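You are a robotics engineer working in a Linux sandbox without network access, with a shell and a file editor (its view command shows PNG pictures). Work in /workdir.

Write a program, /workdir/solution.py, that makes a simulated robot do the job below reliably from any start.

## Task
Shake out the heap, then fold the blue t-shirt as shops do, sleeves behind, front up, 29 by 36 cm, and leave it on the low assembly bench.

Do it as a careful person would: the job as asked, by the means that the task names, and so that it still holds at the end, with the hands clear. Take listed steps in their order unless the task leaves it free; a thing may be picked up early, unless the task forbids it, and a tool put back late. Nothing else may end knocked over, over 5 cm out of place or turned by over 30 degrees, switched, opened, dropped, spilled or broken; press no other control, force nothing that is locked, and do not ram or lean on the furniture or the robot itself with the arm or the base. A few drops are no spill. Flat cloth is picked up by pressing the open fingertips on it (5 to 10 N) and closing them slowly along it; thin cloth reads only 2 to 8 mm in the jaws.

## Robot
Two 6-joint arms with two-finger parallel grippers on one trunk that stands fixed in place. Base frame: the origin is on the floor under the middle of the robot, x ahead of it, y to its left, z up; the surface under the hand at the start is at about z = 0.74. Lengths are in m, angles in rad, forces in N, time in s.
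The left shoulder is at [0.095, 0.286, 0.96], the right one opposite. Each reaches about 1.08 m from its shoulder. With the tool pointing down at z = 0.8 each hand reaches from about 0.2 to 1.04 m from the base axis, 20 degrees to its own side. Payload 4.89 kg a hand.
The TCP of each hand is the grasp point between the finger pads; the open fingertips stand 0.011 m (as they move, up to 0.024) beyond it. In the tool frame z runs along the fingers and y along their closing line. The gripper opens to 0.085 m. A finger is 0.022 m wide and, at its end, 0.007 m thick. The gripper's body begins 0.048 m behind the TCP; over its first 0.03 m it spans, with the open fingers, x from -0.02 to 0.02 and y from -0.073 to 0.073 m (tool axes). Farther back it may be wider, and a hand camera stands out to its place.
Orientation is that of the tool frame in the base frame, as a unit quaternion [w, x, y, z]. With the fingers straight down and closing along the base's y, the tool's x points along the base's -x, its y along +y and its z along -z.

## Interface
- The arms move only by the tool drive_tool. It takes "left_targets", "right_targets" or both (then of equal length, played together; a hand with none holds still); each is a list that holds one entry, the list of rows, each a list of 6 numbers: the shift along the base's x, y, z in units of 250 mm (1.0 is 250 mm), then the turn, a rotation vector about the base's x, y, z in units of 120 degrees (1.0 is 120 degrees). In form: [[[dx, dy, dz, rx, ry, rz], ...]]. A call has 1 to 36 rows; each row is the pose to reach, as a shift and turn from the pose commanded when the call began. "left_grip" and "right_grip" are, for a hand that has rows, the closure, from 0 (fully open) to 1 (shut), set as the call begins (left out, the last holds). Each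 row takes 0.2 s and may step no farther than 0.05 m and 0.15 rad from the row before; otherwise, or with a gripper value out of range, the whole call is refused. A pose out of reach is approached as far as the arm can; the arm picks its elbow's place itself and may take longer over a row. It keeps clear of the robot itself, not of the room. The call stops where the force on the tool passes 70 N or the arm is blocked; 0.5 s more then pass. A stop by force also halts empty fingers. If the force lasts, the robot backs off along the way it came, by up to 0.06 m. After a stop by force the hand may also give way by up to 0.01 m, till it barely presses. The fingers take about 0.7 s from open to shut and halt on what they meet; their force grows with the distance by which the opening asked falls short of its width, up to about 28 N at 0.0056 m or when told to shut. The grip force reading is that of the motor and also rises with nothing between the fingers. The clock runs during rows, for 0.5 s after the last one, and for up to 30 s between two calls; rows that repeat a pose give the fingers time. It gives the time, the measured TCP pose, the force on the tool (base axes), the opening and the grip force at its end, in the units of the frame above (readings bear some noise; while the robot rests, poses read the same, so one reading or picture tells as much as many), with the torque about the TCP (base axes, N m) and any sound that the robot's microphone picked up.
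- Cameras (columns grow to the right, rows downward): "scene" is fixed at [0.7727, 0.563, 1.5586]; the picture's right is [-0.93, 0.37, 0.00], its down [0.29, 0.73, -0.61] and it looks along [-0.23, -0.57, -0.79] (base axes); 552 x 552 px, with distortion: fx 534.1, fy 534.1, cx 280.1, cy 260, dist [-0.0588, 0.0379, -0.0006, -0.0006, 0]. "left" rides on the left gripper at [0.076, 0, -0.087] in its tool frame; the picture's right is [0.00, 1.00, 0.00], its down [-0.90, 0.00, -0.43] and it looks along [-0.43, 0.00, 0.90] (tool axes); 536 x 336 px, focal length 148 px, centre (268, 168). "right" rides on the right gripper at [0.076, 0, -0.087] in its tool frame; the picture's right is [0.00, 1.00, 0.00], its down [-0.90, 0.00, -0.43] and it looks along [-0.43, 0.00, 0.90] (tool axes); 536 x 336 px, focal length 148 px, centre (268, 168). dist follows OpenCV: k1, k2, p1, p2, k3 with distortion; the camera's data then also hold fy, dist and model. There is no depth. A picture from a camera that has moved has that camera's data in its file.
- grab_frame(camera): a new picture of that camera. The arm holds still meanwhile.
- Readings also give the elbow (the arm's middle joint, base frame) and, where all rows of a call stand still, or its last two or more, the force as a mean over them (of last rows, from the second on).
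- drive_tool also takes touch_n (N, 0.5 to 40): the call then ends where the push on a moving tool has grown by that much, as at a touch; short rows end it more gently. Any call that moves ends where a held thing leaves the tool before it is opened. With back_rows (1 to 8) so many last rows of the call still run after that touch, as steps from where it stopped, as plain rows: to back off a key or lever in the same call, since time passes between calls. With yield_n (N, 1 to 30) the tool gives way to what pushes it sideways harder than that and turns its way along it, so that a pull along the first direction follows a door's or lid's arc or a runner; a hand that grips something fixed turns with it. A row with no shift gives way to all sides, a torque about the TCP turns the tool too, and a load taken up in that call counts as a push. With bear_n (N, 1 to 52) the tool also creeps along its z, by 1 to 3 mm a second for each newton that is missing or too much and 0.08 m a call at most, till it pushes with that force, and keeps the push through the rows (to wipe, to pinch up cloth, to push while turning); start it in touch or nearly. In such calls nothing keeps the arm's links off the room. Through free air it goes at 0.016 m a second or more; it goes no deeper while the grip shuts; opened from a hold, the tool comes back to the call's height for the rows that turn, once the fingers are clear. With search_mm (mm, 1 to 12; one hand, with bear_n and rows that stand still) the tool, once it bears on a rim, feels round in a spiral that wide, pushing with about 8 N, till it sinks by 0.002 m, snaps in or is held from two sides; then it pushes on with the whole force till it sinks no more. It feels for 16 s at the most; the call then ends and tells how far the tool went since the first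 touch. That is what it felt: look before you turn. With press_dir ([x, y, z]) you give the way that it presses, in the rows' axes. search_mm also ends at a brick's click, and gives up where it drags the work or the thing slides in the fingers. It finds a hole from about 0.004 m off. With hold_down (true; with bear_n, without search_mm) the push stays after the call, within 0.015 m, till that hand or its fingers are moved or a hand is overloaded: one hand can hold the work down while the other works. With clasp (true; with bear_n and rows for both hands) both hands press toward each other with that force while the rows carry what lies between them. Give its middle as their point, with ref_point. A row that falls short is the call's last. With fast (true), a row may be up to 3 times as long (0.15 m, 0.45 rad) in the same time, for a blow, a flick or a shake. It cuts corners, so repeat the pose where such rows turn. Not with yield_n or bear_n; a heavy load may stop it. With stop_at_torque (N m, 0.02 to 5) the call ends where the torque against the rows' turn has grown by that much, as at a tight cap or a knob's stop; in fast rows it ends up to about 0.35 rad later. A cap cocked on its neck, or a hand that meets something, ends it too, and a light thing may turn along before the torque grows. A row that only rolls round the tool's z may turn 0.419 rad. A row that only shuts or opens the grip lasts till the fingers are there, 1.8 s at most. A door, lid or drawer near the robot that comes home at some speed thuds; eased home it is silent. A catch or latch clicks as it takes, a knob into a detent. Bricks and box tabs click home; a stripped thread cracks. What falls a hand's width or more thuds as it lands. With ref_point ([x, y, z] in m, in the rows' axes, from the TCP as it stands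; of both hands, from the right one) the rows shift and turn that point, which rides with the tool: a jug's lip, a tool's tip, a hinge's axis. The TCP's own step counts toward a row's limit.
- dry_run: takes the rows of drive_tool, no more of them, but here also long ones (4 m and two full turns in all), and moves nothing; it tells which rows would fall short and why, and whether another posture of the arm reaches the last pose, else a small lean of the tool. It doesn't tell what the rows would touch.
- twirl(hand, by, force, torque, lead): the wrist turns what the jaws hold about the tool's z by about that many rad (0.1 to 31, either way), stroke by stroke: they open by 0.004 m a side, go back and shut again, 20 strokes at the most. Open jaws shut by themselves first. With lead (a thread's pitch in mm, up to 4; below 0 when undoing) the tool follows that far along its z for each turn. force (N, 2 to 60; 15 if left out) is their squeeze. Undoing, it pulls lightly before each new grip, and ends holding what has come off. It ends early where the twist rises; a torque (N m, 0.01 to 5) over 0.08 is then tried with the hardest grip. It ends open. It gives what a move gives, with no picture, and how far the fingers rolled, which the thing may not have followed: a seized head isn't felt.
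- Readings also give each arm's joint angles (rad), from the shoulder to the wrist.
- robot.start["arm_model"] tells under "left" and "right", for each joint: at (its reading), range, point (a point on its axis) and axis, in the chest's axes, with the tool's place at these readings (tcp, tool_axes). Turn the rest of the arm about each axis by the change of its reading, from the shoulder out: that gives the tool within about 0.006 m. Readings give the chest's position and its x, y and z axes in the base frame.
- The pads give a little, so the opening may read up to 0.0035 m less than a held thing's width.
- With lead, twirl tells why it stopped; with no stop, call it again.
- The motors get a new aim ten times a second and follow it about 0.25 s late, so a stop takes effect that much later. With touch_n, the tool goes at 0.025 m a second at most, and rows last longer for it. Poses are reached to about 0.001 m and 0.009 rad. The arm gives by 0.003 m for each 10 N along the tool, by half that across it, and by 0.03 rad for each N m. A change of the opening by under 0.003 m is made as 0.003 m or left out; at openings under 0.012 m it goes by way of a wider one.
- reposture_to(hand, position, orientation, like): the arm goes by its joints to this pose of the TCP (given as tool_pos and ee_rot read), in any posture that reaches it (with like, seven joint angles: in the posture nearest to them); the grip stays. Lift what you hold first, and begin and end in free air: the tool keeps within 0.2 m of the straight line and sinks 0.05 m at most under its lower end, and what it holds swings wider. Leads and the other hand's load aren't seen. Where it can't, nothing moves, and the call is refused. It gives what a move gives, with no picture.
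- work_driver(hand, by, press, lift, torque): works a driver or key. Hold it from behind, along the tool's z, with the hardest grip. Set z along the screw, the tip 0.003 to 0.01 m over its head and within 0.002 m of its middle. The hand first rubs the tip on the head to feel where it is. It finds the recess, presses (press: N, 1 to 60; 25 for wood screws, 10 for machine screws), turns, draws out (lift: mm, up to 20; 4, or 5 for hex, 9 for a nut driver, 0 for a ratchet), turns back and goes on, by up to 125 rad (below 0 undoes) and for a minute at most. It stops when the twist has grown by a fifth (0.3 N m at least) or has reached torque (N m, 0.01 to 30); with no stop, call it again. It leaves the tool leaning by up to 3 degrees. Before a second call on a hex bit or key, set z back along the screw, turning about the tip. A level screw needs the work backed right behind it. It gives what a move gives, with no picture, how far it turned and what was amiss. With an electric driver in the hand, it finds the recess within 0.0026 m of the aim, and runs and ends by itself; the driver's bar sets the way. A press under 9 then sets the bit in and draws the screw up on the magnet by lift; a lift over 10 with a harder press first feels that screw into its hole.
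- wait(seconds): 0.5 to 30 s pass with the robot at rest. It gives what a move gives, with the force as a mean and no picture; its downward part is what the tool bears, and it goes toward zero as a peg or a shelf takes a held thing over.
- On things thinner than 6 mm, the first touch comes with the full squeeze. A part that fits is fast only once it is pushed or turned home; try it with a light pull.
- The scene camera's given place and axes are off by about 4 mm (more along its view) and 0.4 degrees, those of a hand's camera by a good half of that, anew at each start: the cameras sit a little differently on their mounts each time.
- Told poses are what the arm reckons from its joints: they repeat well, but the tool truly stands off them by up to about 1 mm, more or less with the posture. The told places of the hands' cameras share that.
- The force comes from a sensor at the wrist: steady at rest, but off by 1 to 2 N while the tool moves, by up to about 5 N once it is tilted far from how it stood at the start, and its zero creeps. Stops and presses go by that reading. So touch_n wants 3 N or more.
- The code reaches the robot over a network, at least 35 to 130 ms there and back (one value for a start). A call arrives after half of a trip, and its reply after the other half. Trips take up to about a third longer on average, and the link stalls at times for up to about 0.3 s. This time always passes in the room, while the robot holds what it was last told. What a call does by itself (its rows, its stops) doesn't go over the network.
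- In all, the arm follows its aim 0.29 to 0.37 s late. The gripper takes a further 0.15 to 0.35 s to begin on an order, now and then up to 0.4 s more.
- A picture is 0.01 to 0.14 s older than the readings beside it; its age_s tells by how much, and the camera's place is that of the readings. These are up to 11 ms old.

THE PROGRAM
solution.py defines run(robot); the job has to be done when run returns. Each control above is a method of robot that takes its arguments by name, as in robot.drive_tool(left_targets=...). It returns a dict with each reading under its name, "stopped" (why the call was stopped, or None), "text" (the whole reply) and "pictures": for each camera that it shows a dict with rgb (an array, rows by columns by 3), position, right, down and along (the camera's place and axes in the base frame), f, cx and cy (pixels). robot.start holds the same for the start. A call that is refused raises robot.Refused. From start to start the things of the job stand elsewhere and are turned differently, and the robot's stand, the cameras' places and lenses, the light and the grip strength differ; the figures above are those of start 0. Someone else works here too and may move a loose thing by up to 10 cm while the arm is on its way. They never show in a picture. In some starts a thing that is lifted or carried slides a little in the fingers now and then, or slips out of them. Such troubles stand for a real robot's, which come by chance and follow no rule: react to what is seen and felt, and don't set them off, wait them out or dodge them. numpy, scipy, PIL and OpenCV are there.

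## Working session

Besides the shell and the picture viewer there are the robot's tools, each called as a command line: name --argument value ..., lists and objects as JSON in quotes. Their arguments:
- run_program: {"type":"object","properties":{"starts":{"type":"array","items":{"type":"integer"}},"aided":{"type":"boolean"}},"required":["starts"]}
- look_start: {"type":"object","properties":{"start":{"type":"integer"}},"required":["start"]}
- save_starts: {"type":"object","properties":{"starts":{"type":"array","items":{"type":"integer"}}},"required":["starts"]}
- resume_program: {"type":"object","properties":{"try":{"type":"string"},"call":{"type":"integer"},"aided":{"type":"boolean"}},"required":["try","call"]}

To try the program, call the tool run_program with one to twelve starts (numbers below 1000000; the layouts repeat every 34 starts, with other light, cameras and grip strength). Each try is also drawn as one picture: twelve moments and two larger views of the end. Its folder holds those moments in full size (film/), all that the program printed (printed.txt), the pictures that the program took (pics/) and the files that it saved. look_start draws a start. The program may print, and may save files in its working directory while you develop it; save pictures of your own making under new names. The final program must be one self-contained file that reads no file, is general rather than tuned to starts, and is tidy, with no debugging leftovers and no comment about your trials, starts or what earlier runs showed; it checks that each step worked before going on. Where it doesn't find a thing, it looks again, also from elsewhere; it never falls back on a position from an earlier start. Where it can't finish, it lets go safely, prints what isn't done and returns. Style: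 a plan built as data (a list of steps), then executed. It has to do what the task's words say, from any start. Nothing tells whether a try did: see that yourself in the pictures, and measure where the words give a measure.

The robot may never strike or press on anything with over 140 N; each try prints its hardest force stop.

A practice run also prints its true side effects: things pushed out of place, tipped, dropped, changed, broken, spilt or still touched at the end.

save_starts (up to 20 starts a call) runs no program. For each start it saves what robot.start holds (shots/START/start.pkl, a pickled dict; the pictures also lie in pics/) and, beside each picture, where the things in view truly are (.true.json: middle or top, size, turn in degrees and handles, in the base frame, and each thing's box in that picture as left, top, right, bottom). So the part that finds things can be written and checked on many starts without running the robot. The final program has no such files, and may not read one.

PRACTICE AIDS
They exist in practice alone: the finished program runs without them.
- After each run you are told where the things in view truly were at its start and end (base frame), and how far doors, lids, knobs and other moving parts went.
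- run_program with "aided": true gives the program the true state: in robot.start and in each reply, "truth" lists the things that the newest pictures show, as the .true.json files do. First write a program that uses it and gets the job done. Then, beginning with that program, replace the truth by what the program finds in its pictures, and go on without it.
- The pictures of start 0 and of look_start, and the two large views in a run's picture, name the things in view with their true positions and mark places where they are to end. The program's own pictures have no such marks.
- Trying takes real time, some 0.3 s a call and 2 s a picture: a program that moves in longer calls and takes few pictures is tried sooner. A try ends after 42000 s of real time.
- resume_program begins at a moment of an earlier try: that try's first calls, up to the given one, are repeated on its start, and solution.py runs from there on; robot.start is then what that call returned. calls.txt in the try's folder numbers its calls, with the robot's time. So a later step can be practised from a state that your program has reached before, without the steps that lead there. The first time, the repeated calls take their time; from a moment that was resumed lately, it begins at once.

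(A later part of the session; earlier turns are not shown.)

View /workdir/v/ov0.png

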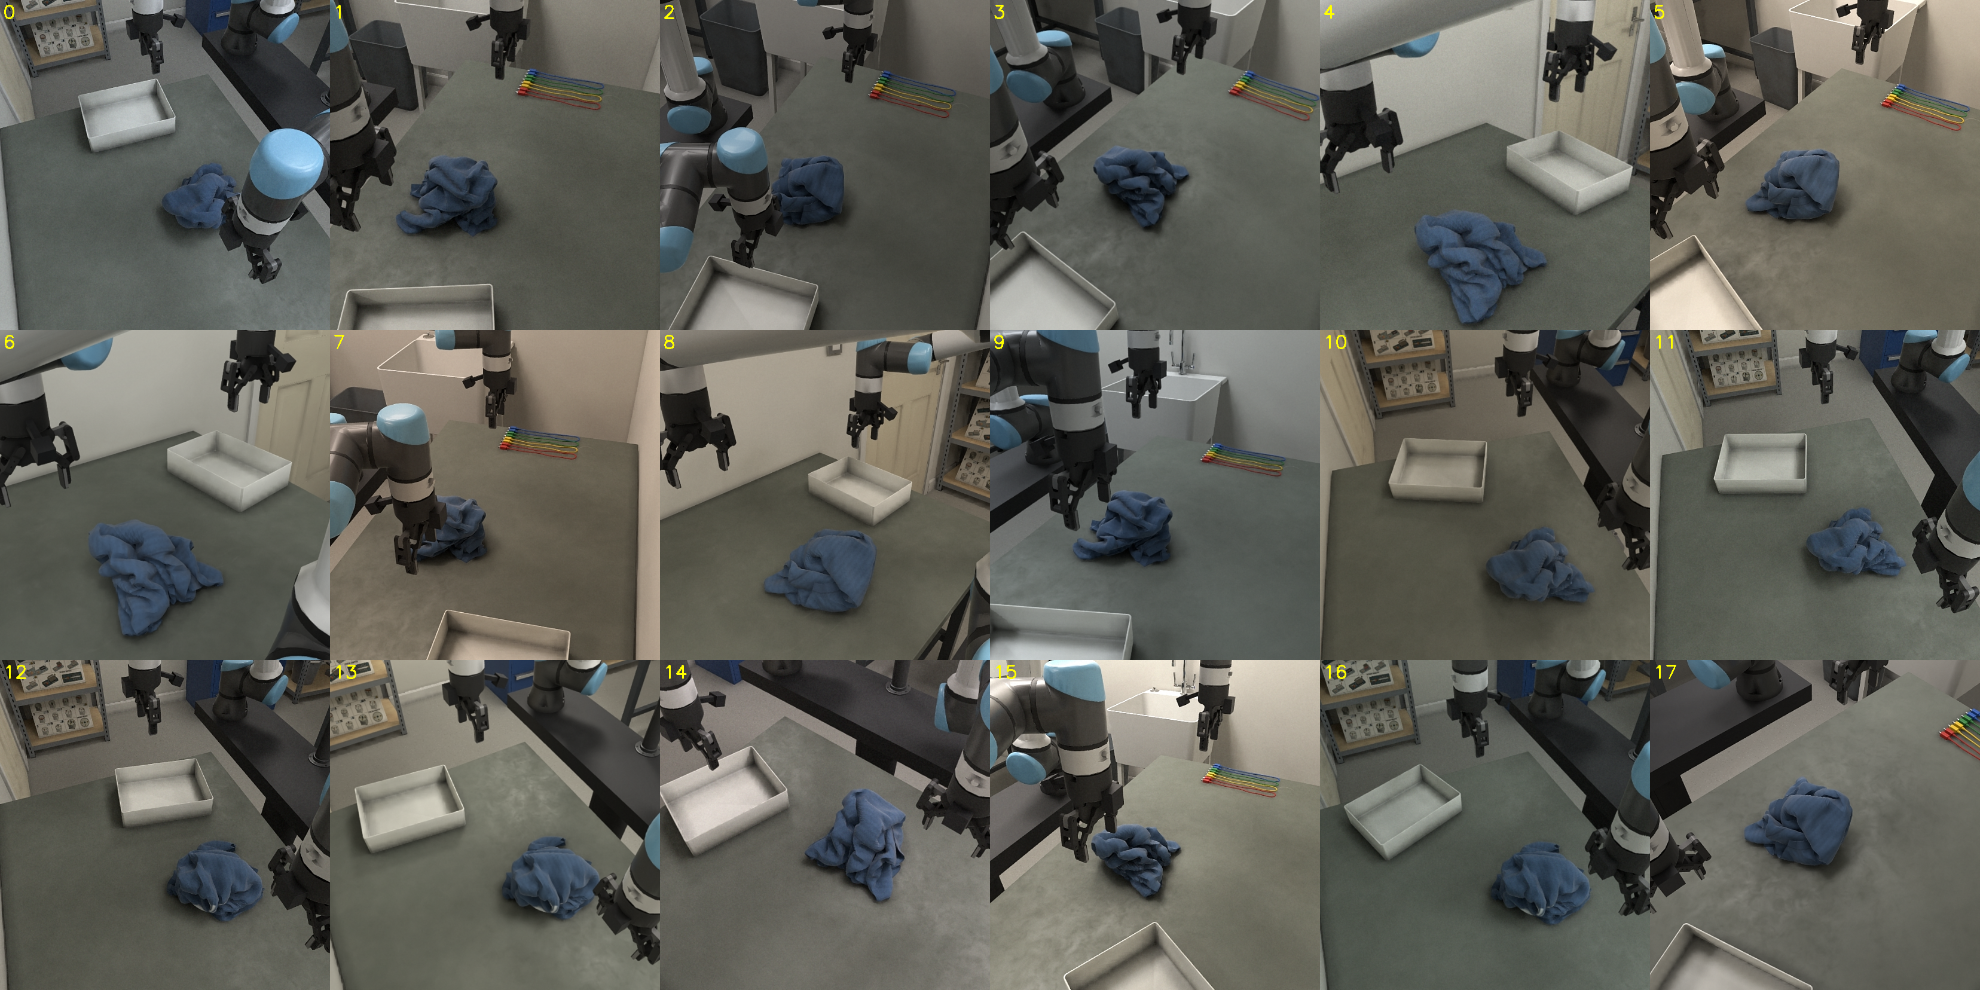

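View /workdir/v/ov1.png

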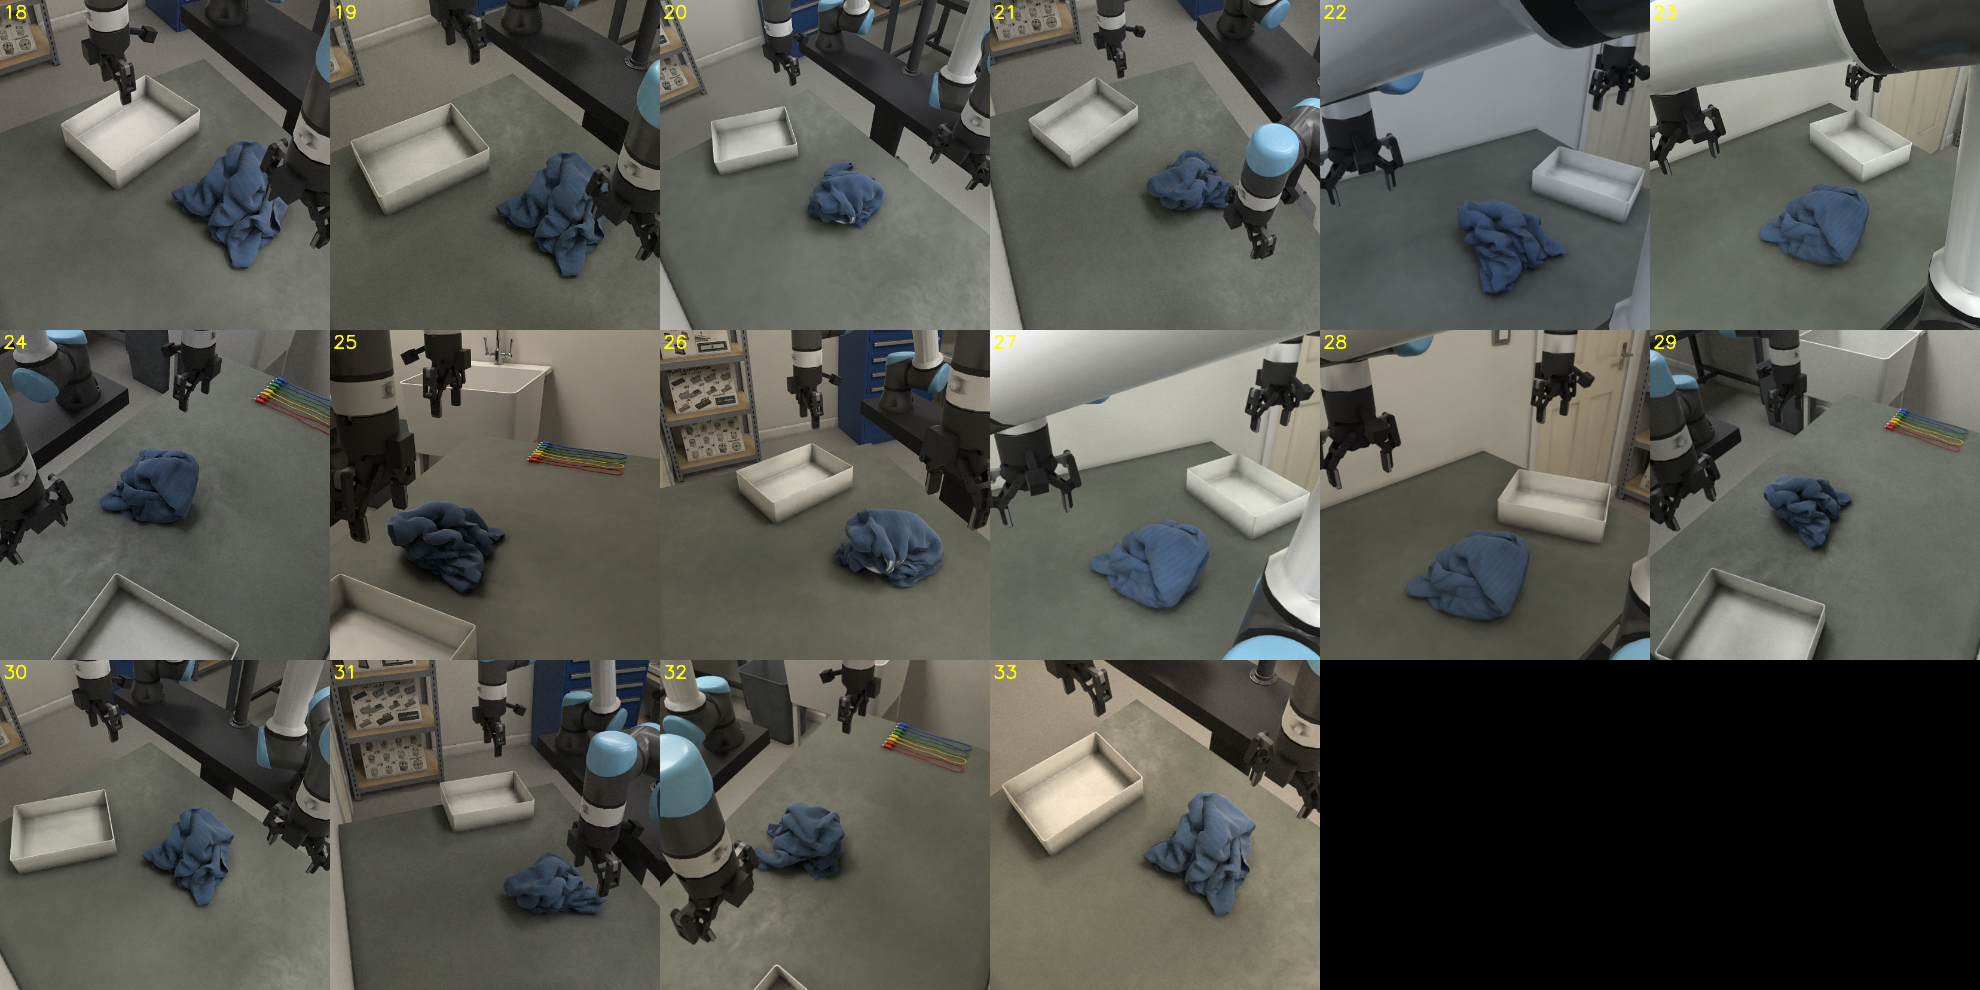

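```bash
cd /workdir; cat > dev/lib0.py <<'E'
import time, pickle
import numpy as np, cv2
from scipy.spatial.transform import Rotation as Rot

HANDS=('left','right')
DOWN=Rot.from_matrix([[-1,0,0],[0,1,0],[0,0,-1]])
BASE={'left':np.array([0.06,0.42,0.96]),'right':np.array([0.06,-0.42,0.96])}
def V(*a): return np.array(a,float)
def ori(heading=0.,tilt=0.,roll=0.):
    """degrees: tool leaning by tilt from straight down toward heading, rolled about own z"""
    return Rot.from_euler('z',heading,degrees=True)*Rot.from_euler('y',-tilt,degrees=True)*Rot.from_euler('z',roll,degrees=True)*DOWN
class R:
    def __init__(s,robot):
        s.r=robot; s.st=robot.start; s.t0=time.time(); s.log=[]; s.truth=robot.start.get('truth')
    def take(s,res,tag=''):
        if 'left_tool_pos' in res: s.st=res
        if res.get('truth'): s.truth=res['truth']
        st=s.st
        print(f"[{time.time()-s.t0:6.0f}] t={st['time_s']:.1f} {tag} stop={res.get('stopped')} L{np.round(st['left_tool_pos'],3).tolist()} w{st['left_gripper_width']} F{st['left_force']} R{np.round(st['right_tool_pos'],3).tolist()} w{st['right_gripper_width']} F{st['right_force']}",flush=True)
        return res
    def pos(s,h): return np.array(s.st[h+'_tool_pos'])
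    def rot(s,h): return Rot.from_quat(s.st[h+'_ee_rot'],scalar_first=True)
    def shirt(s):
        for t in s.truth or []:
            if 'shirt' in t['name']: return t
    def pic(s,c,tag=''):
        res=s.r.grab_frame(camera=c)
        if res.get('truth'): s.truth=res['truth']
        p=res['pictures'][c]
        s.log.append(dict(p,cam=c,tag=tag,truth=s.shirt(),st={k:v for k,v in s.st.items() if k not in('pictures','text')}))
        print(f'[{time.time()-s.t0:6.0f}] pic',len(s.log)-1,c,tag,{k:v for k,v in (s.shirt() or {}).items() if k in('own_corners','neck','lies_open')},flush=True)
        return p
    def save(s): pickle.dump(s.log,open('log.pkl','wb'))
    def move(s,left=None,right=None,step=0.045,turn=0.14,grip=None,hold=0,tag='',**kw):
        """left/right: list of (pos,rot) waypoints"""
        way={h:w for h,w in (('left',left),('right',right)) if w is not None}
        way={h:([w] if isinstance(w,tuple) else w) for h,w in way.items()}
        cur={h:(s.pos(h),s.rot(h)) for h in way}; path={h:[] for h in way}; base=dict(cur)
        for i in range(max(len(w) for w in way.values())):
            tg={}
            for h,w in way.items():
                p,r=w[min(i,len(w)-1)]
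                tg[h]=(cur[h][0] if p is None else np.array(p,float),cur[h][1] if r is None else r)
            n=max(max(int(np.ceil(np.linalg.norm(tg[h][0]-cur[h][0])/step)),int(np.ceil((tg[h][1]*cur[h][1].inv()).magnitude()/turn)),1) for h in way)
            for h in way:
                rv=(tg[h][1]*cur[h][1].inv()).as_rotvec()
                for k in range(1,n+1): path[h].append((cur[h][0]+(tg[h][0]-cur[h][0])*k/n,Rot.from_rotvec(rv*k/n)*cur[h][1]))
            cur=tg
        for h in way: path[h]+=[path[h][-1]]*hold
        N=len(path[h]); i=0
        while i<N:
            j=i+1
            while j<min(N,i+36) and all((path[h][j][1]*base[h][1].inv()).magnitude()<2.6 for h in way): j+=1
            a=dict(kw)
            for h in way:
                a[h+'_targets']=[[[*map(float,(p-base[h][0])/0.25),*map(float,(r*base[h][1].inv()).as_rotvec()/np.radians(120))] for p,r in path[h][i:j]]]
                g=grip.get(h) if isinstance(grip,dict) else grip
                if g is not None and i==0: a[h+'_grip']=float(g)
                base[h]=path[h][j-1]
            res=s.take(s.r.drive_tool(**a),tag)
            if res['stopped']: break
            i=j
        return res
    def grip(s,hs,g,rows=1,**kw):
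        hs=[hs] if isinstance(hs,str) else hs
        a=dict(kw)
        for h in hs: a[h+'_targets']=[[[0.]*6]*rows]; a[h+'_grip']=float(g)
        return s.take(s.r.drive_tool(**a),f'grip{g}')
E
cat > dev/e1.py <<'E'
def run(robot):
    r=R(robot)
    import os; print(os.getcwd(), os.cpu_count())
    sh=r.shirt(); c=sh['centre']
    res=r.move(left=(V(c[0],c[1],0.95),ori()),right=(V(0.45,-0.3,1.2),ori(50,50)))
    print(res.keys(), res['pictures'].keys()); print(res['text'])
    r.pic('left')
    r.move(left=(V(c[0],c[1],0.81),None),step=0.03)
    r.grip('left',1)
    r.move(left=[(V(c[0],c[1],1.2),None),(V(0.55,0.25,1.7),ori(-20,80))],right=[(None,None),(V(0.45,-0.2,1.25),ori(70,65))])
    r.take(robot.wait(seconds=1))
    r.pic('right'); r.pic('scene'); r.pic('left')
    r.save()
E
cat dev/lib0.py dev/e1.py > solution.py
```

```text
(no output)
```

run_program --starts '[0]' --aided true

```text
start 0: the program ran to its end; ended at 15 s after 9 calls; force stops 0; side effects: work tee is still touched; picture: runs/003_start0/film.png
truly, at the start (base frame, m): low assembly bench top [0.635, 0.28, 0.74], turned -90.0 degrees; blue work t-shirt middle [0.496, 0.188, 0.785], its own corners (two of the hem, then the upper outer ends) [[0.396, 0.233, 0.742], [0.431, 0.213, 0.742], [0.399, 0.085, 0.755], [0.41, 0.143, 0.742]], the middle of its top edge [0.563, 0.169, 0.807], 13% lying open; white laundry tote middle [0.613, -0.222, 0.777], turned 177.0 degrees; red plug middle [0.524, 0.738, 0.747], turned -90.0 degrees; red plug middle [0.524, 0.762, 0.747], turned -90.0 degrees; red lead middle [0.681, 0.75, 0.743]; yellow plug middle [0.524, 0.785, 0.747], turned -90.0 degrees
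truly, at the end (base frame, m): low assembly bench top [0.635, 0.28, 0.74], turned -90.0 degrees; blue work t-shirt middle [0.597, 0.234, 1.628], its own corners (two of the hem, then the upper outer ends) [[0.618, 0.253, 1.339], [0.589, 0.241, 1.425], [0.599, 0.17, 1.561], [0.549, 0.203, 1.581]], the middle of its top edge [0.622, 0.189, 1.697], 7% lying open
ot', 'left_force', 'left_torque', 'left_gripper_width', 'left_gripper_force', 'left_joint angles', 'left_elbow', 'right_tool_pos', 'right_ee_rot', 'right_force', 'right_torque', 'right_gripper_width', 'right_gripper_force', 'right_joint angles', 'right_elbow', "left joints allow a turn about the tool's z of", "right joints allow a turn about the tool's z of", 'chest position', 'chest axes', 'truth', 'pictures']) dict_keys([])
time_s: 2.5
left_tool_pos: [0.4959, 0.1872, 0.9502]
left_ee_rot: [0.0, 0.0, 1.0, 0.002]
left_force: [0.0, -0.2, 0.0]
left_torque: [0.01, 0.01, -0.01]
left_gripper_width: 0.0852
left_gripper_force: 0.0
left_joint angles: [0.216, 0.08, 0.0, 2.002, 2.08, 1.574, 0.216]
left_elbow: [0.0919, 0.4059, 1.3841]
right_tool_pos: [0.4503, -0.3002, 1.2003]
right_ee_rot: [0.385, -0.383, 0.821, 0.177]
right_force: [0.0, 1.6, -0.3]
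right_torque: [-0.16, -0.02, -0.09]
right_gripper_width: 0.0852
right_gripper_force: 0.0
right_joint angles: [-0.597, -0.637, 0.0, 2.101, 1.587, 0.703, -1.414]
right_elbow: [-0.1449, -0.2719, 1.3021]
left joints allow a turn about the tool's z of: [3.142, -2.793]
right joints allow a turn about the tool's z of: [4.363, -1.571]
chest position: [0.0, -0.0001, 0.9601]
chest axes: [[1.0, -0.0001, 0.0], [0.0001, 1.0, 0.0001], [0.0, -0.0001, 1.0]]
[     3] pic 0 left  {'own_corners': [[0.396, 0.233, 0.742], [0.431, 0.213, 0.742], [0.399, 0.085, 0.755], [0.41, 0.143, 0.742]], 'lies_open': 0.13, 'neck': [0.563, 0.169, 0.807]}
[    17] t=4.4  stop=None L[0.495, 0.189, 0.81] w0.0852 F[0.2, -0.1, 1.1] R[0.45, -0.3, 1.2] w0.0852 F[0.4, 1.9, -1.2]
[   157] t=8.0 grip1 stop=None L[0.496, 0.188, 0.81] w0.0117 F[0.0, -1.0, 1.4] R[0.45, -0.3, 1.2] w0.0852 F[0.5, 1.9, -1.3]
[   364] t=13.0  stop=None L[0.55, 0.25, 1.7] w0.0111 F[-0.2, 2.4, 3.2] R[0.45, -0.2, 1.25] w0.0852 F[-0.1, 1.8, -0.7]
[   404] t=14.6  stop=None L[0.55, 0.25, 1.699] w0.0111 F[-0.3, 2.4, 3.0] R[0.45, -0.2, 1.25] w0.0852 F[-0.3, 1.9, -0.7]
[   409] pic 1 right  {'own_corners': [[0.617, 0.256, 1.338], [0.588, 0.243, 1.425], [0.599, 0.171, 1.561], [0.549, 0.203, 1.581]], 'lies_open': 0.07, 'neck': [0.622, 0.19, 1.697]}
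[   413] pic 2 scene  {'own_corners': [[0.618, 0.255, 1.339], [0.589, 0.242, 1.425], [0.599, 0.17, 1.561], [0.549, 0.203, 1.581]], 'lies_open': 0.07, 'neck': [0.622, 0.189, 1.697]}
[   417] pic 3 left  {'own_corners': [[0.619, 0.253, 1.339], [0.589, 0.242, 1.425], [0.599, 0.17, 1.561], [0.549, 0.203, 1.581]], 'lies_open': 0.07, 'neck': [0.622, 0.189, 1.697]}
```

```bash
cd /workdir; ls -R runs/003_start0; cat runs/003_start0/calls.txt; head -c 1000 runs/003_start0/printed.txt
```

```text
runs/003_start0:
calls.txt
film
film.png
log.pkl
pics
printed.txt
solution.py

runs/003_start0/film:
00_0s.png
01_0s.png
02_8s.png
03_8s.png
04_8s.png
05_15s.png
06_15s.png
07_15s.png
08_15s.png
09_15s.png
10_15s.png
11_15s.png

runs/003_start0/pics:
000_left.json
000_left.png
000_right.json
000_right.png
000_scene.json
000_scene.png
002_left.json
002_left.png
009_right.json
009_right.png
010_scene.json
010_scene.png
011_left.json
011_left.png
1 2.5 s drive_tool
2 2.6 s grab_frame
3 4.4 s drive_tool
4 8.0 s drive_tool
5 13.0 s drive_tool
6 14.6 s wait
7 14.7 s grab_frame
8 14.8 s grab_frame
9 15.0 s grab_frame
/workdir/runs/003_start0 2
[     3] t=2.5  stop=None L[0.496, 0.187, 0.95] w0.0852 F[0.0, -0.2, 0.0] R[0.45, -0.3, 1.2] w0.0852 F[0.0, 1.6, -0.3]
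dict_keys(['stopped', 'text', 'time_s', 'left_tool_pos', 'left_ee_rot', 'left_force', 'left_torque', 'left_gripper_width', 'left_gripper_force', 'left_joint angles', 'left_elbow', 'right_tool_pos', 'right_ee_rot', 'right_force', 'right_torque', 'right_gripper_width', 'right_gripper_force', 'right_joint angles', 'right_elbow', "left joints allow a turn about the tool's z of", "right joints allow a turn about the tool's z of", 'chest position', 'chest axes', 'truth', 'pictures']) dict_keys([])
time_s: 2.5
left_tool_pos: [0.4959, 0.1872, 0.9502]
left_ee_rot: [0.0, 0.0, 1.0, 0.002]
left_force: [0.0, -0.2, 0.0]
left_torque: [0.01, 0.01, -0.01]
left_gripper_width: 0.0852
left_gripper_force: 0.0
left_joint angles: [0.216, 0.08, 0.0, 2.002, 2.08, 1.574, 0.216]
left_elbow: [0.0919, 0.4059, 1.3841]
right_tool_pos: [0.4503, -0.3002, 1.2003]
right_ee_rot
```

View /workdir/runs/003_start0/film.png

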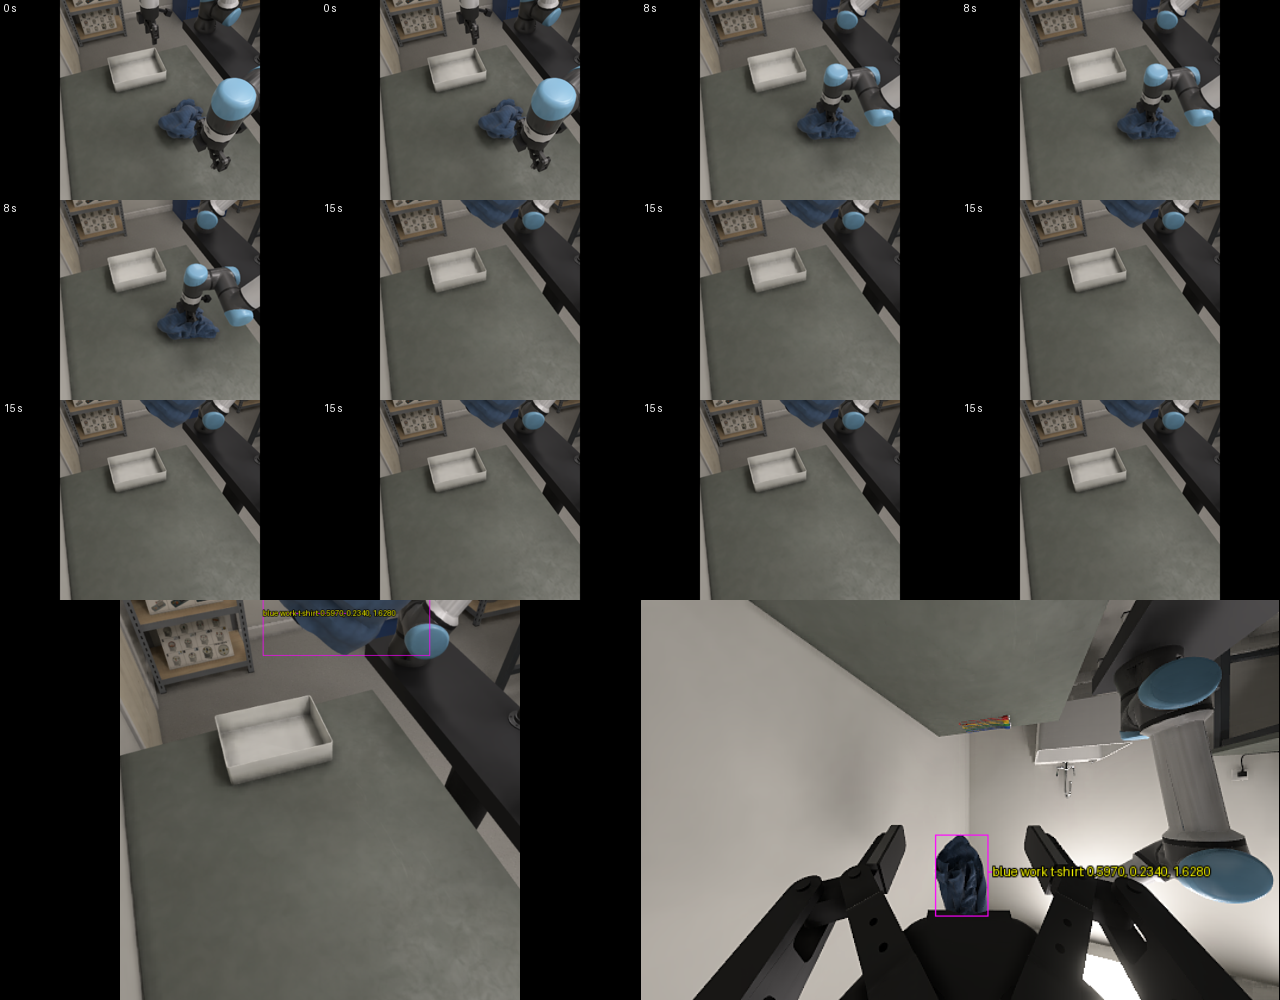

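View /workdir/v/a.png

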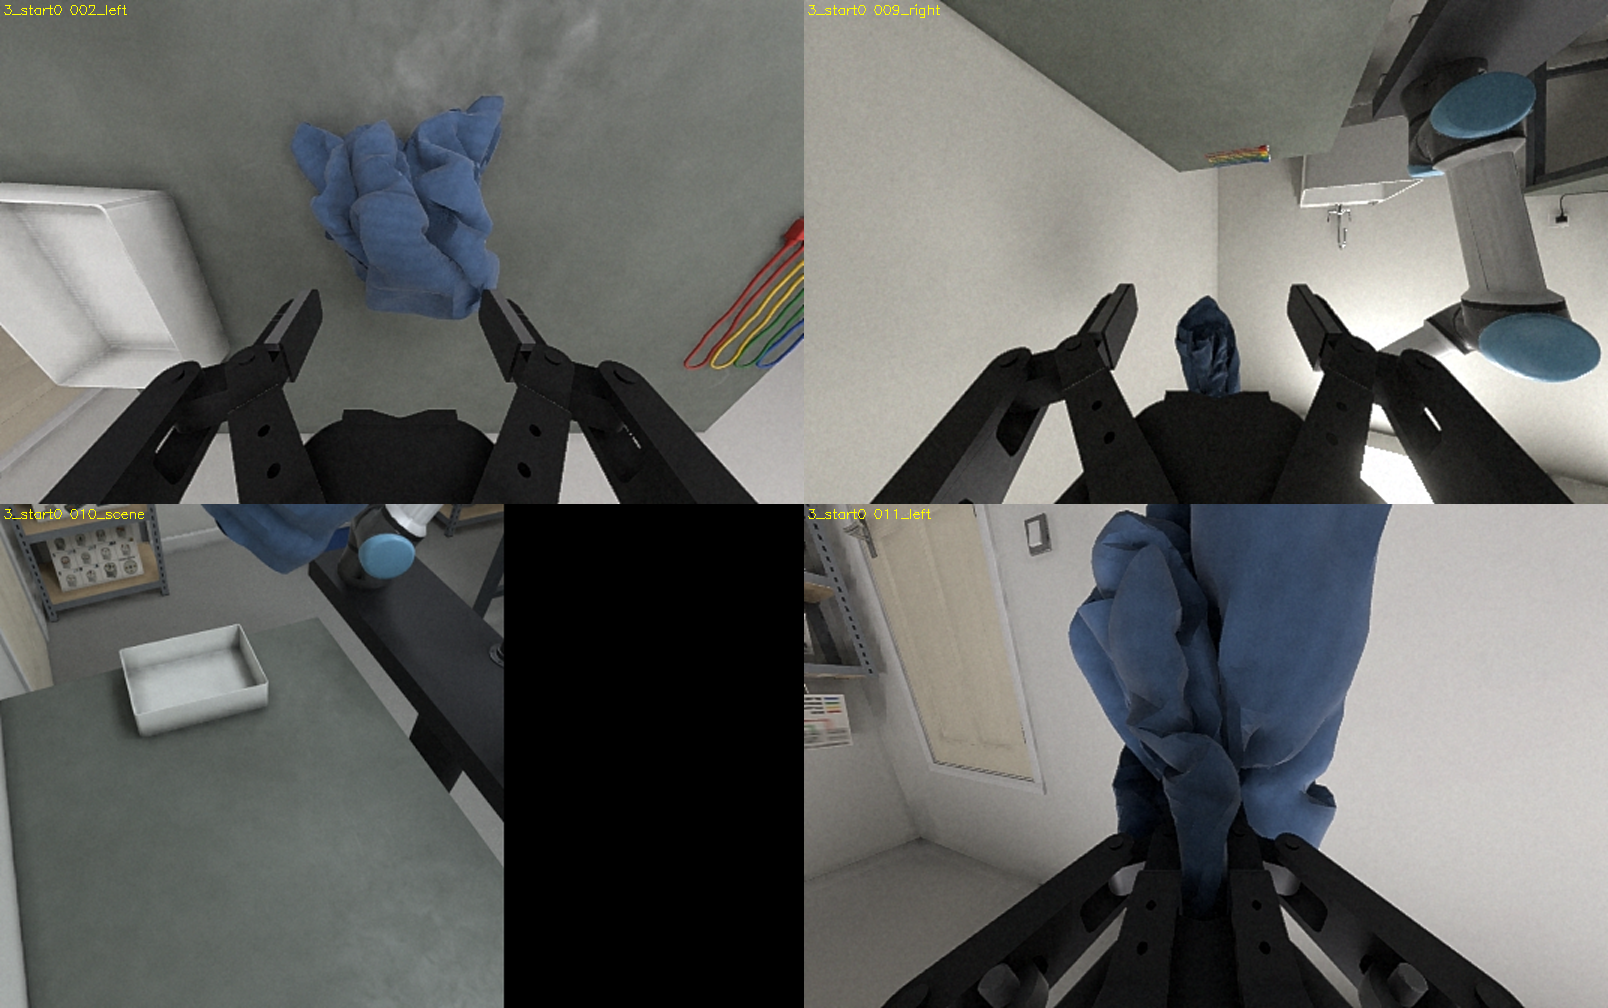

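```bash
cd /workdir; cat > dev/heaps.py <<'E'
import pickle, json, numpy as np, cv2
def proj(p,X):
    d=np.atleast_2d(X)-p['position']; z=d@p['along']
    return np.c_[p['cx']+p['f']*(d@p['right'])/z,p['cy']+p['f']*(d@p['down'])/z]
ims=[]
for s in range(34):
    d=pickle.load(open(f'shots/{s}/start.pkl','rb'))
    th=json.load(open(f'shots/{s}/pics/000_left.true.json'))['things']
    b=th[0]['top']; t=th[1]
    o=[]
    for c in ('left','right','scene'):
        p=d['pictures'][c]; u=proj(p,t['centre'])[0].astype(int); v=proj(p,np.array(t['centre'])+[0.2,0,-0.045])[0].astype(int)
        a=np.median(p['rgb'][u[1]-15:u[1]+15,u[0]-15:u[0]+15].reshape(-1,3),0); g=np.median(p['rgb'][v[1]-5:v[1]+5,v[0]-5:v[0]+5].reshape(-1,3),0)
        o.append((a.tolist(),g.tolist()))
    print(s,np.round(np.array(t['own_corners'])-b,2)[:,:2].ravel().tolist(),o, np.round(d['left_tool_pos'],2),np.round(d['right_tool_pos'],2))
    if s in (0,1,3,2,7,8,10,20,29):
        p=d['pictures']['left']; im=cv2.resize(p['rgb'],None,fx=1.2,fy=1.2)
        for i,u in enumerate(proj(p,t['own_corners']+[t['neck']])):
            cv2.circle(im,tuple((u*1.2).astype(int)),3,[(255,0,0),(255,0,0),(0,255,0),(0,255,0),(255,255,0)][i],-1)
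        ims.append(im)
cv2.imwrite('v/a.png',np.vstack([np.hstack(ims[i:i+3]) for i in (0,3,6)])[...,::-1])
E
python3 dev/heaps.py 2>/dev/null
```

```text
0 [-0.24, -0.05, -0.2, -0.07, -0.24, -0.2, -0.23, -0.14] [([61.0, 75.0, 97.0], [81.0, 83.0, 78.0]), ([33.0, 42.0, 54.0], [89.0, 91.0, 82.5]), ([57.0, 75.0, 101.0], [81.0, 86.0, 82.0])] [0.56 0.41 0.99] [ 0.54 -0.14  1.03]
1 [-0.27, -0.08, -0.13, -0.06, -0.25, -0.2, -0.22, -0.02] [([69.0, 87.0, 109.0], [90.0, 91.0, 79.0]), ([38.0, 49.5, 64.0], [73.0, 75.5, 67.0]), ([44.0, 55.0, 68.0], [80.5, 81.0, 73.0])] [0.61 0.42 1.04] [ 0.55 -0.08  1.07]
2 [-0.24, -0.05, -0.2, -0.07, -0.24, -0.2, -0.23, -0.14] [([52.0, 63.0, 80.5], [77.0, 77.0, 69.0]), ([26.0, 34.0, 45.0], [75.0, 75.0, 67.0]), ([33.0, 42.0, 54.0], [70.0, 71.0, 64.0])] [0.54 0.54 1.06] [ 0.56 -0.04  1.  ]
3 [-0.04, -0.15, -0.08, -0.13, -0.04, -0.01, -0.06, -0.06] [([43.0, 54.0, 69.0], [63.0, 63.0, 55.0]), ([53.0, 65.0, 80.5], [103.0, 104.0, 92.0]), ([42.0, 54.0, 69.0], [89.0, 93.0, 85.0])] [0.52 0.47 1.05] [ 0.56 -0.08  1.06]
4 [-0.24, -0.05, -0.2, -0.07, -0.24, -0.2, -0.23, -0.14] [([54.0, 65.0, 80.0], [91.0, 91.0, 80.0]), ([42.0, 53.0, 66.0], [83.0, 83.0, 73.0]), ([65.0, 77.0, 92.5], [77.0, 85.0, 94.0])] [0.61 0.42 1.01] [ 0.56 -0.05  1.05]
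5 [-0.24, -0.05, -0.2, -0.07, -0.24, -0.2, -0.23, -0.14] [([64.5, 79.0, 96.0], [90.0, 92.0, 79.0]), ([33.0, 40.0, 49.5], [85.0, 82.0, 69.5]), ([50.0, 60.0, 71.0], [108.0, 104.0, 89.0])] [0.54 0.57 1.07] [ 0.56 -0.06  1.07]
6 [-0.24, -0.05, -0.2, -0.07, -0.24, -0.2, -0.23, -0.14] [([48.0, 60.0, 74.0], [81.0, 82.5, 73.0]), ([29.0, 37.0, 47.0], [79.0, 80.0, 71.0]), ([54.0, 67.0, 84.0], [58.0, 73.0, 92.0])] [0.53 0.46 1.  ] [ 0.56 -0.02  1.04]
7 [-0.27, -0.08, -0.13, -0.06, -0.24, -0.2, -0.22, -0.02] [([68.5, 84.0, 102.0], [93.0, 90.0, 76.0]), ([37.0, 46.0, 56.0], [84.0, 83.0, 71.0]), ([43.0, 44.0, 51.0], [100.0, 93.0, 79.0])] [0.59 0.48 1.06] [ 0.59 -0.06  1.04]
8 [-0.04, -0.15, -0.08, -0.13, -0.04, -0.01, -0.06, -0.06] [([48.0, 58.0, 71.0], [78.0, 76.0, 64.0]), ([36.0, 46.0, 57.0], [73.0, 73.0, 63.0]), ([53.0, 65.0, 79.0], [87.0, 87.0, 74.0])] [0.61 0.47 1.07] [ 0.65 -0.06  0.97]
9 [-0.27, -0.08, -0.13, -0.06, -0.25, -0.2, -0.22, -0.02] [([66.0, 85.0, 112.0], [84.0, 86.0, 79.0]), ([38.0, 49.0, 66.0], [84.0, 86.0, 80.0]), ([34.0, 46.0, 61.0], [85.0, 90.0, 86.0])] [0.53 0.31 1.07] [ 0.63 -0.07  1.02]
10 [-0.24, -0.05, -0.2, -0.07, -0.24, -0.2, -0.23, -0.14] [([53.0, 64.0, 77.0], [78.0, 78.0, 66.0]), ([44.0, 55.0, 68.0], [91.0, 91.0, 79.0]), ([49.0, 60.0, 73.0], [83.0, 82.0, 69.0])] [0.42 0.49 1.04] [0.47 0.07 1.07]
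11 [-0.24, -0.05, -0.2, -0.07, -0.24, -0.2, -0.23, -0.14] [([54.0, 68.0, 84.0], [78.0, 82.0, 76.0]), ([33.0, 42.5, 54.0], [81.0, 82.0, 72.0]), ([60.0, 78.0, 98.0], [86.0, 90.0, 81.0])] [0.51 0.46 1.04] [ 0.55 -0.1   1.06]
12 [-0.27, -0.08, -0.13, -0.06, -0.24, -0.2, -0.22, -0.02] [([56.0, 82.0, 112.0], [75.0, 86.0, 81.0]), ([44.0, 58.0, 75.0], [85.0, 90.0, 81.0]), ([47.0, 62.0, 78.0], [81.0, 81.0, 72.0])] [0.52 0.54 1.07] [ 0.56 -0.04  1.08]
13 [-0.27, -0.08, -0.13, -0.06, -0.24, -0.2, -0.22, -0.02] [([63.0, 82.0, 103.0], [88.0, 90.0, 80.0]), ([41.0, 52.0, 65.0], [79.0, 80.0, 70.0]), ([56.0, 73.0, 91.0], [98.0, 100.0, 87.0])] [0.54 0.48 0.98] [ 0.56 -0.06  1.07]
14 [-0.04, -0.15, -0.08, -0.13, -0.04, -0.01, -0.06, -0.06] [([66.0, 85.5, 115.0], [91.5, 94.5, 89.0]), ([57.5, 72.0, 92.0], [92.0, 92.0, 84.0]), ([54.0, 67.0, 86.0], [106.0, 105.0, 97.0])] [0.54 0.46 1.03] [ 0.66 -0.07  1.  ]
15 [-0.04, -0.15, -0.08, -0.13, -0.04, -0.01, -0.06, -0.06] [([53.0, 64.0, 78.0], [83.0, 81.0, 68.0]), ([56.0, 64.0, 76.0], [112.0, 109.0, 93.0]), ([47.0, 58.0, 69.0], [126.0, 125.0, 111.0])] [0.62 0.43 1.07] [ 0.56 -0.02  1.02]
16 [-0.27, -0.08, -0.13, -0.06, -0.24, -0.2, -0.22, -0.02] [([60.0, 77.0, 96.0], [76.0, 73.0, 69.0]), ([36.0, 47.0, 59.0], [79.0, 81.0, 71.0]), ([44.0, 61.0, 79.0], [79.0, 85.0, 76.0])] [0.49 0.47 1.  ] [0.56 0.01 1.04]
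17 [-0.24, -0.05, -0.2, -0.07, -0.24, -0.2, -0.23, -0.14] [([54.0, 69.0, 85.5], [32.0, 33.0, 30.0]), ([29.0, 40.0, 52.0], [85.0, 89.0, 81.0]), ([49.0, 62.0, 78.0], [100.0, 100.0, 92.0])] [0.51 0.38 1.06] [ 0.62 -0.14  0.98]
18 [-0.04, -0.15, -0.08, -0.13, -0.04, -0.01, -0.06, -0.06] [([75.0, 97.0, 127.0], [106.0, 112.0, 105.0]), ([51.0, 67.0, 83.0], [83.0, 88.0, 80.0]), ([53.0, 68.0, 87.0], [96.0, 97.0, 89.0])] [0.59 0.41 1.03] [ 0.65 -0.04  0.97]
19 [-0.04, -0.15, -0.08, -0.13, -0.04, -0.01, -0.06, -0.06] [([49.5, 63.0, 78.0], [78.0, 79.0, 69.0]), ([37.0, 48.0, 59.0], [75.0, 77.0, 68.0]), ([42.0, 55.0, 67.0], [85.5, 88.0, 78.0])] [0.57 0.45 0.98] [ 0.56 -0.02  1.08]
20 [-0.27, -0.08, -0.13, -0.06, -0.24, -0.2, -0.22, -0.02] [([58.0, 75.0, 95.0], [35.0, 33.0, 30.0]), ([40.0, 54.0, 69.0], [88.0, 93.0, 83.0]), ([55.0, 73.0, 96.0], [104.0, 109.0, 101.0])] [0.51 0.52 1.07] [ 0.56 -0.06  1.02]
21 [-0.24, -0.05, -0.2, -0.07, -0.24, -0.2, -0.23, -0.14] [([54.0, 69.0, 90.0], [75.0, 78.0, 72.0]), ([27.0, 37.0, 51.0], [75.0, 77.0, 71.0]), ([63.0, 82.0, 105.0], [86.5, 89.0, 82.0])] [0.59 0.5  1.02] [ 0.64 -0.17  0.97]
22 [-0.24, -0.05, -0.2, -0.07, -0.24, -0.2, -0.23, -0.14] [([49.5, 64.0, 88.0], [68.0, 72.0, 69.0]), ([28.0, 38.0, 54.0], [69.0, 75.0, 73.0]), ([52.0, 67.0, 90.0], [61.0, 76.0, 101.0])] [0.57 0.48 1.01] [ 0.58 -0.16  1.05]
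23 [-0.04, -0.15, -0.08, -0.13, -0.04, -0.01, -0.06, -0.06] [([55.0, 73.0, 95.0], [88.0, 95.0, 87.0]), ([49.0, 66.0, 85.0], [84.0, 91.0, 83.0]), ([59.0, 77.0, 97.0], [91.0, 96.0, 86.0])] [0.6  0.46 1.02] [ 0.64 -0.08  0.99]
24 [-0.24, -0.05, -0.2, -0.07, -0.24, -0.2, -0.23, -0.14] [([47.0, 56.0, 72.0], [41.0, 40.5, 36.5]), ([25.0, 34.0, 45.0], [73.0, 75.0, 68.0]), ([35.0, 46.0, 60.0], [86.0, 89.0, 84.0])] [0.51 0.44 0.99] [ 0.56 -0.07  1.02]
25 [-0.04, -0.15, -0.08, -0.13, -0.04, -0.01, -0.06, -0.06] [([63.0, 81.0, 100.5], [84.0, 86.0, 75.0]), ([42.0, 52.5, 63.0], [89.0, 90.0, 78.0]), ([30.5, 37.0, 44.0], [90.0, 87.0, 75.0])] [0.46 0.38 1.05] [ 0.56 -0.02  1.01]
26 [-0.27, -0.08, -0.13, -0.06, -0.25, -0.2, -0.22, -0.02] [([66.0, 83.0, 102.0], [87.0, 86.0, 74.0]), ([46.0, 56.5, 72.0], [103.0, 102.0, 91.0]), ([55.0, 69.0, 85.5], [96.0, 95.0, 83.0])] [0.6  0.51 1.06] [ 0.6  -0.06  0.97]
27 [-0.04, -0.15, -0.08, -0.13, -0.04, -0.01, -0.06, -0.06] [([55.0, 69.0, 83.0], [94.0, 90.0, 82.5]), ([54.0, 68.0, 82.0], [107.0, 111.0, 96.0]), ([67.0, 85.0, 105.0], [101.0, 105.0, 94.0])] [0.48 0.54 0.99] [ 0.56 -0.02  1.02]
28 [-0.04, -0.15, -0.08, -0.13, -0.04, -0.01, -0.06, -0.06] [([56.0, 74.0, 91.0], [84.0, 88.5, 77.0]), ([42.0, 54.5, 67.0], [83.0, 88.0, 78.0]), ([56.0, 68.0, 82.5], [83.0, 84.0, 72.0])] [0.59 0.44 1.04] [ 0.56 -0.05  1.05]
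29 [-0.04, -0.15, -0.08, -0.13, -0.04, -0.01, -0.05, -0.06] [([51.0, 66.0, 84.0], [82.0, 84.0, 74.0]), ([53.0, 70.0, 90.0], [88.0, 92.0, 83.0]), ([45.0, 58.0, 73.0], [104.0, 108.0, 100.0])] [0.48 0.46 1.01] [0.56 0.05 1.03]
30 [-0.04, -0.15, -0.08, -0.13, -0.04, -0.01, -0.06, -0.06] [([48.0, 62.0, 77.0], [76.0, 79.0, 68.0]), ([42.0, 53.0, 66.0], [81.0, 84.0, 74.0]), ([51.0, 66.0, 82.0], [94.0, 96.0, 85.0])] [0.48 0.55 1.02] [0.56 0.03 1.08]
31 [-0.24, -0.05, -0.2, -0.07, -0.24, -0.2, -0.23, -0.14] [([42.0, 57.0, 72.0], [63.0, 68.0, 61.0]), ([32.0, 43.0, 55.0], [75.0, 78.0, 70.5]), ([54.0, 68.0, 85.0], [75.5, 75.0, 67.0])] [0.54 0.52 1.04] [ 0.56 -0.02  1.07]
32 [-0.27, -0.08, -0.13, -0.06, -0.25, -0.2, -0.22, -0.02] [([74.0, 90.0, 108.0], [98.0, 95.0, 79.0]), ([39.0, 50.0, 60.0], [84.0, 86.0, 73.0]), ([51.0, 61.0, 73.0], [87.5, 87.0, 74.0])] [0.58 0.41 1.05] [ 0.64 -0.16  1.06]
33 [-0.04, -0.15, -0.08, -0.13, -0.04, -0.01, -0.06, -0.06] [([83.0, 103.0, 124.0], [108.0, 108.0, 91.0]), ([45.5, 61.0, 75.0], [95.0, 102.0, 91.0]), ([67.0, 80.0, 94.0], [117.5, 113.0, 94.0])] [0.48 0.37 1.08] [ 0.56 -0.03  1.08]
```

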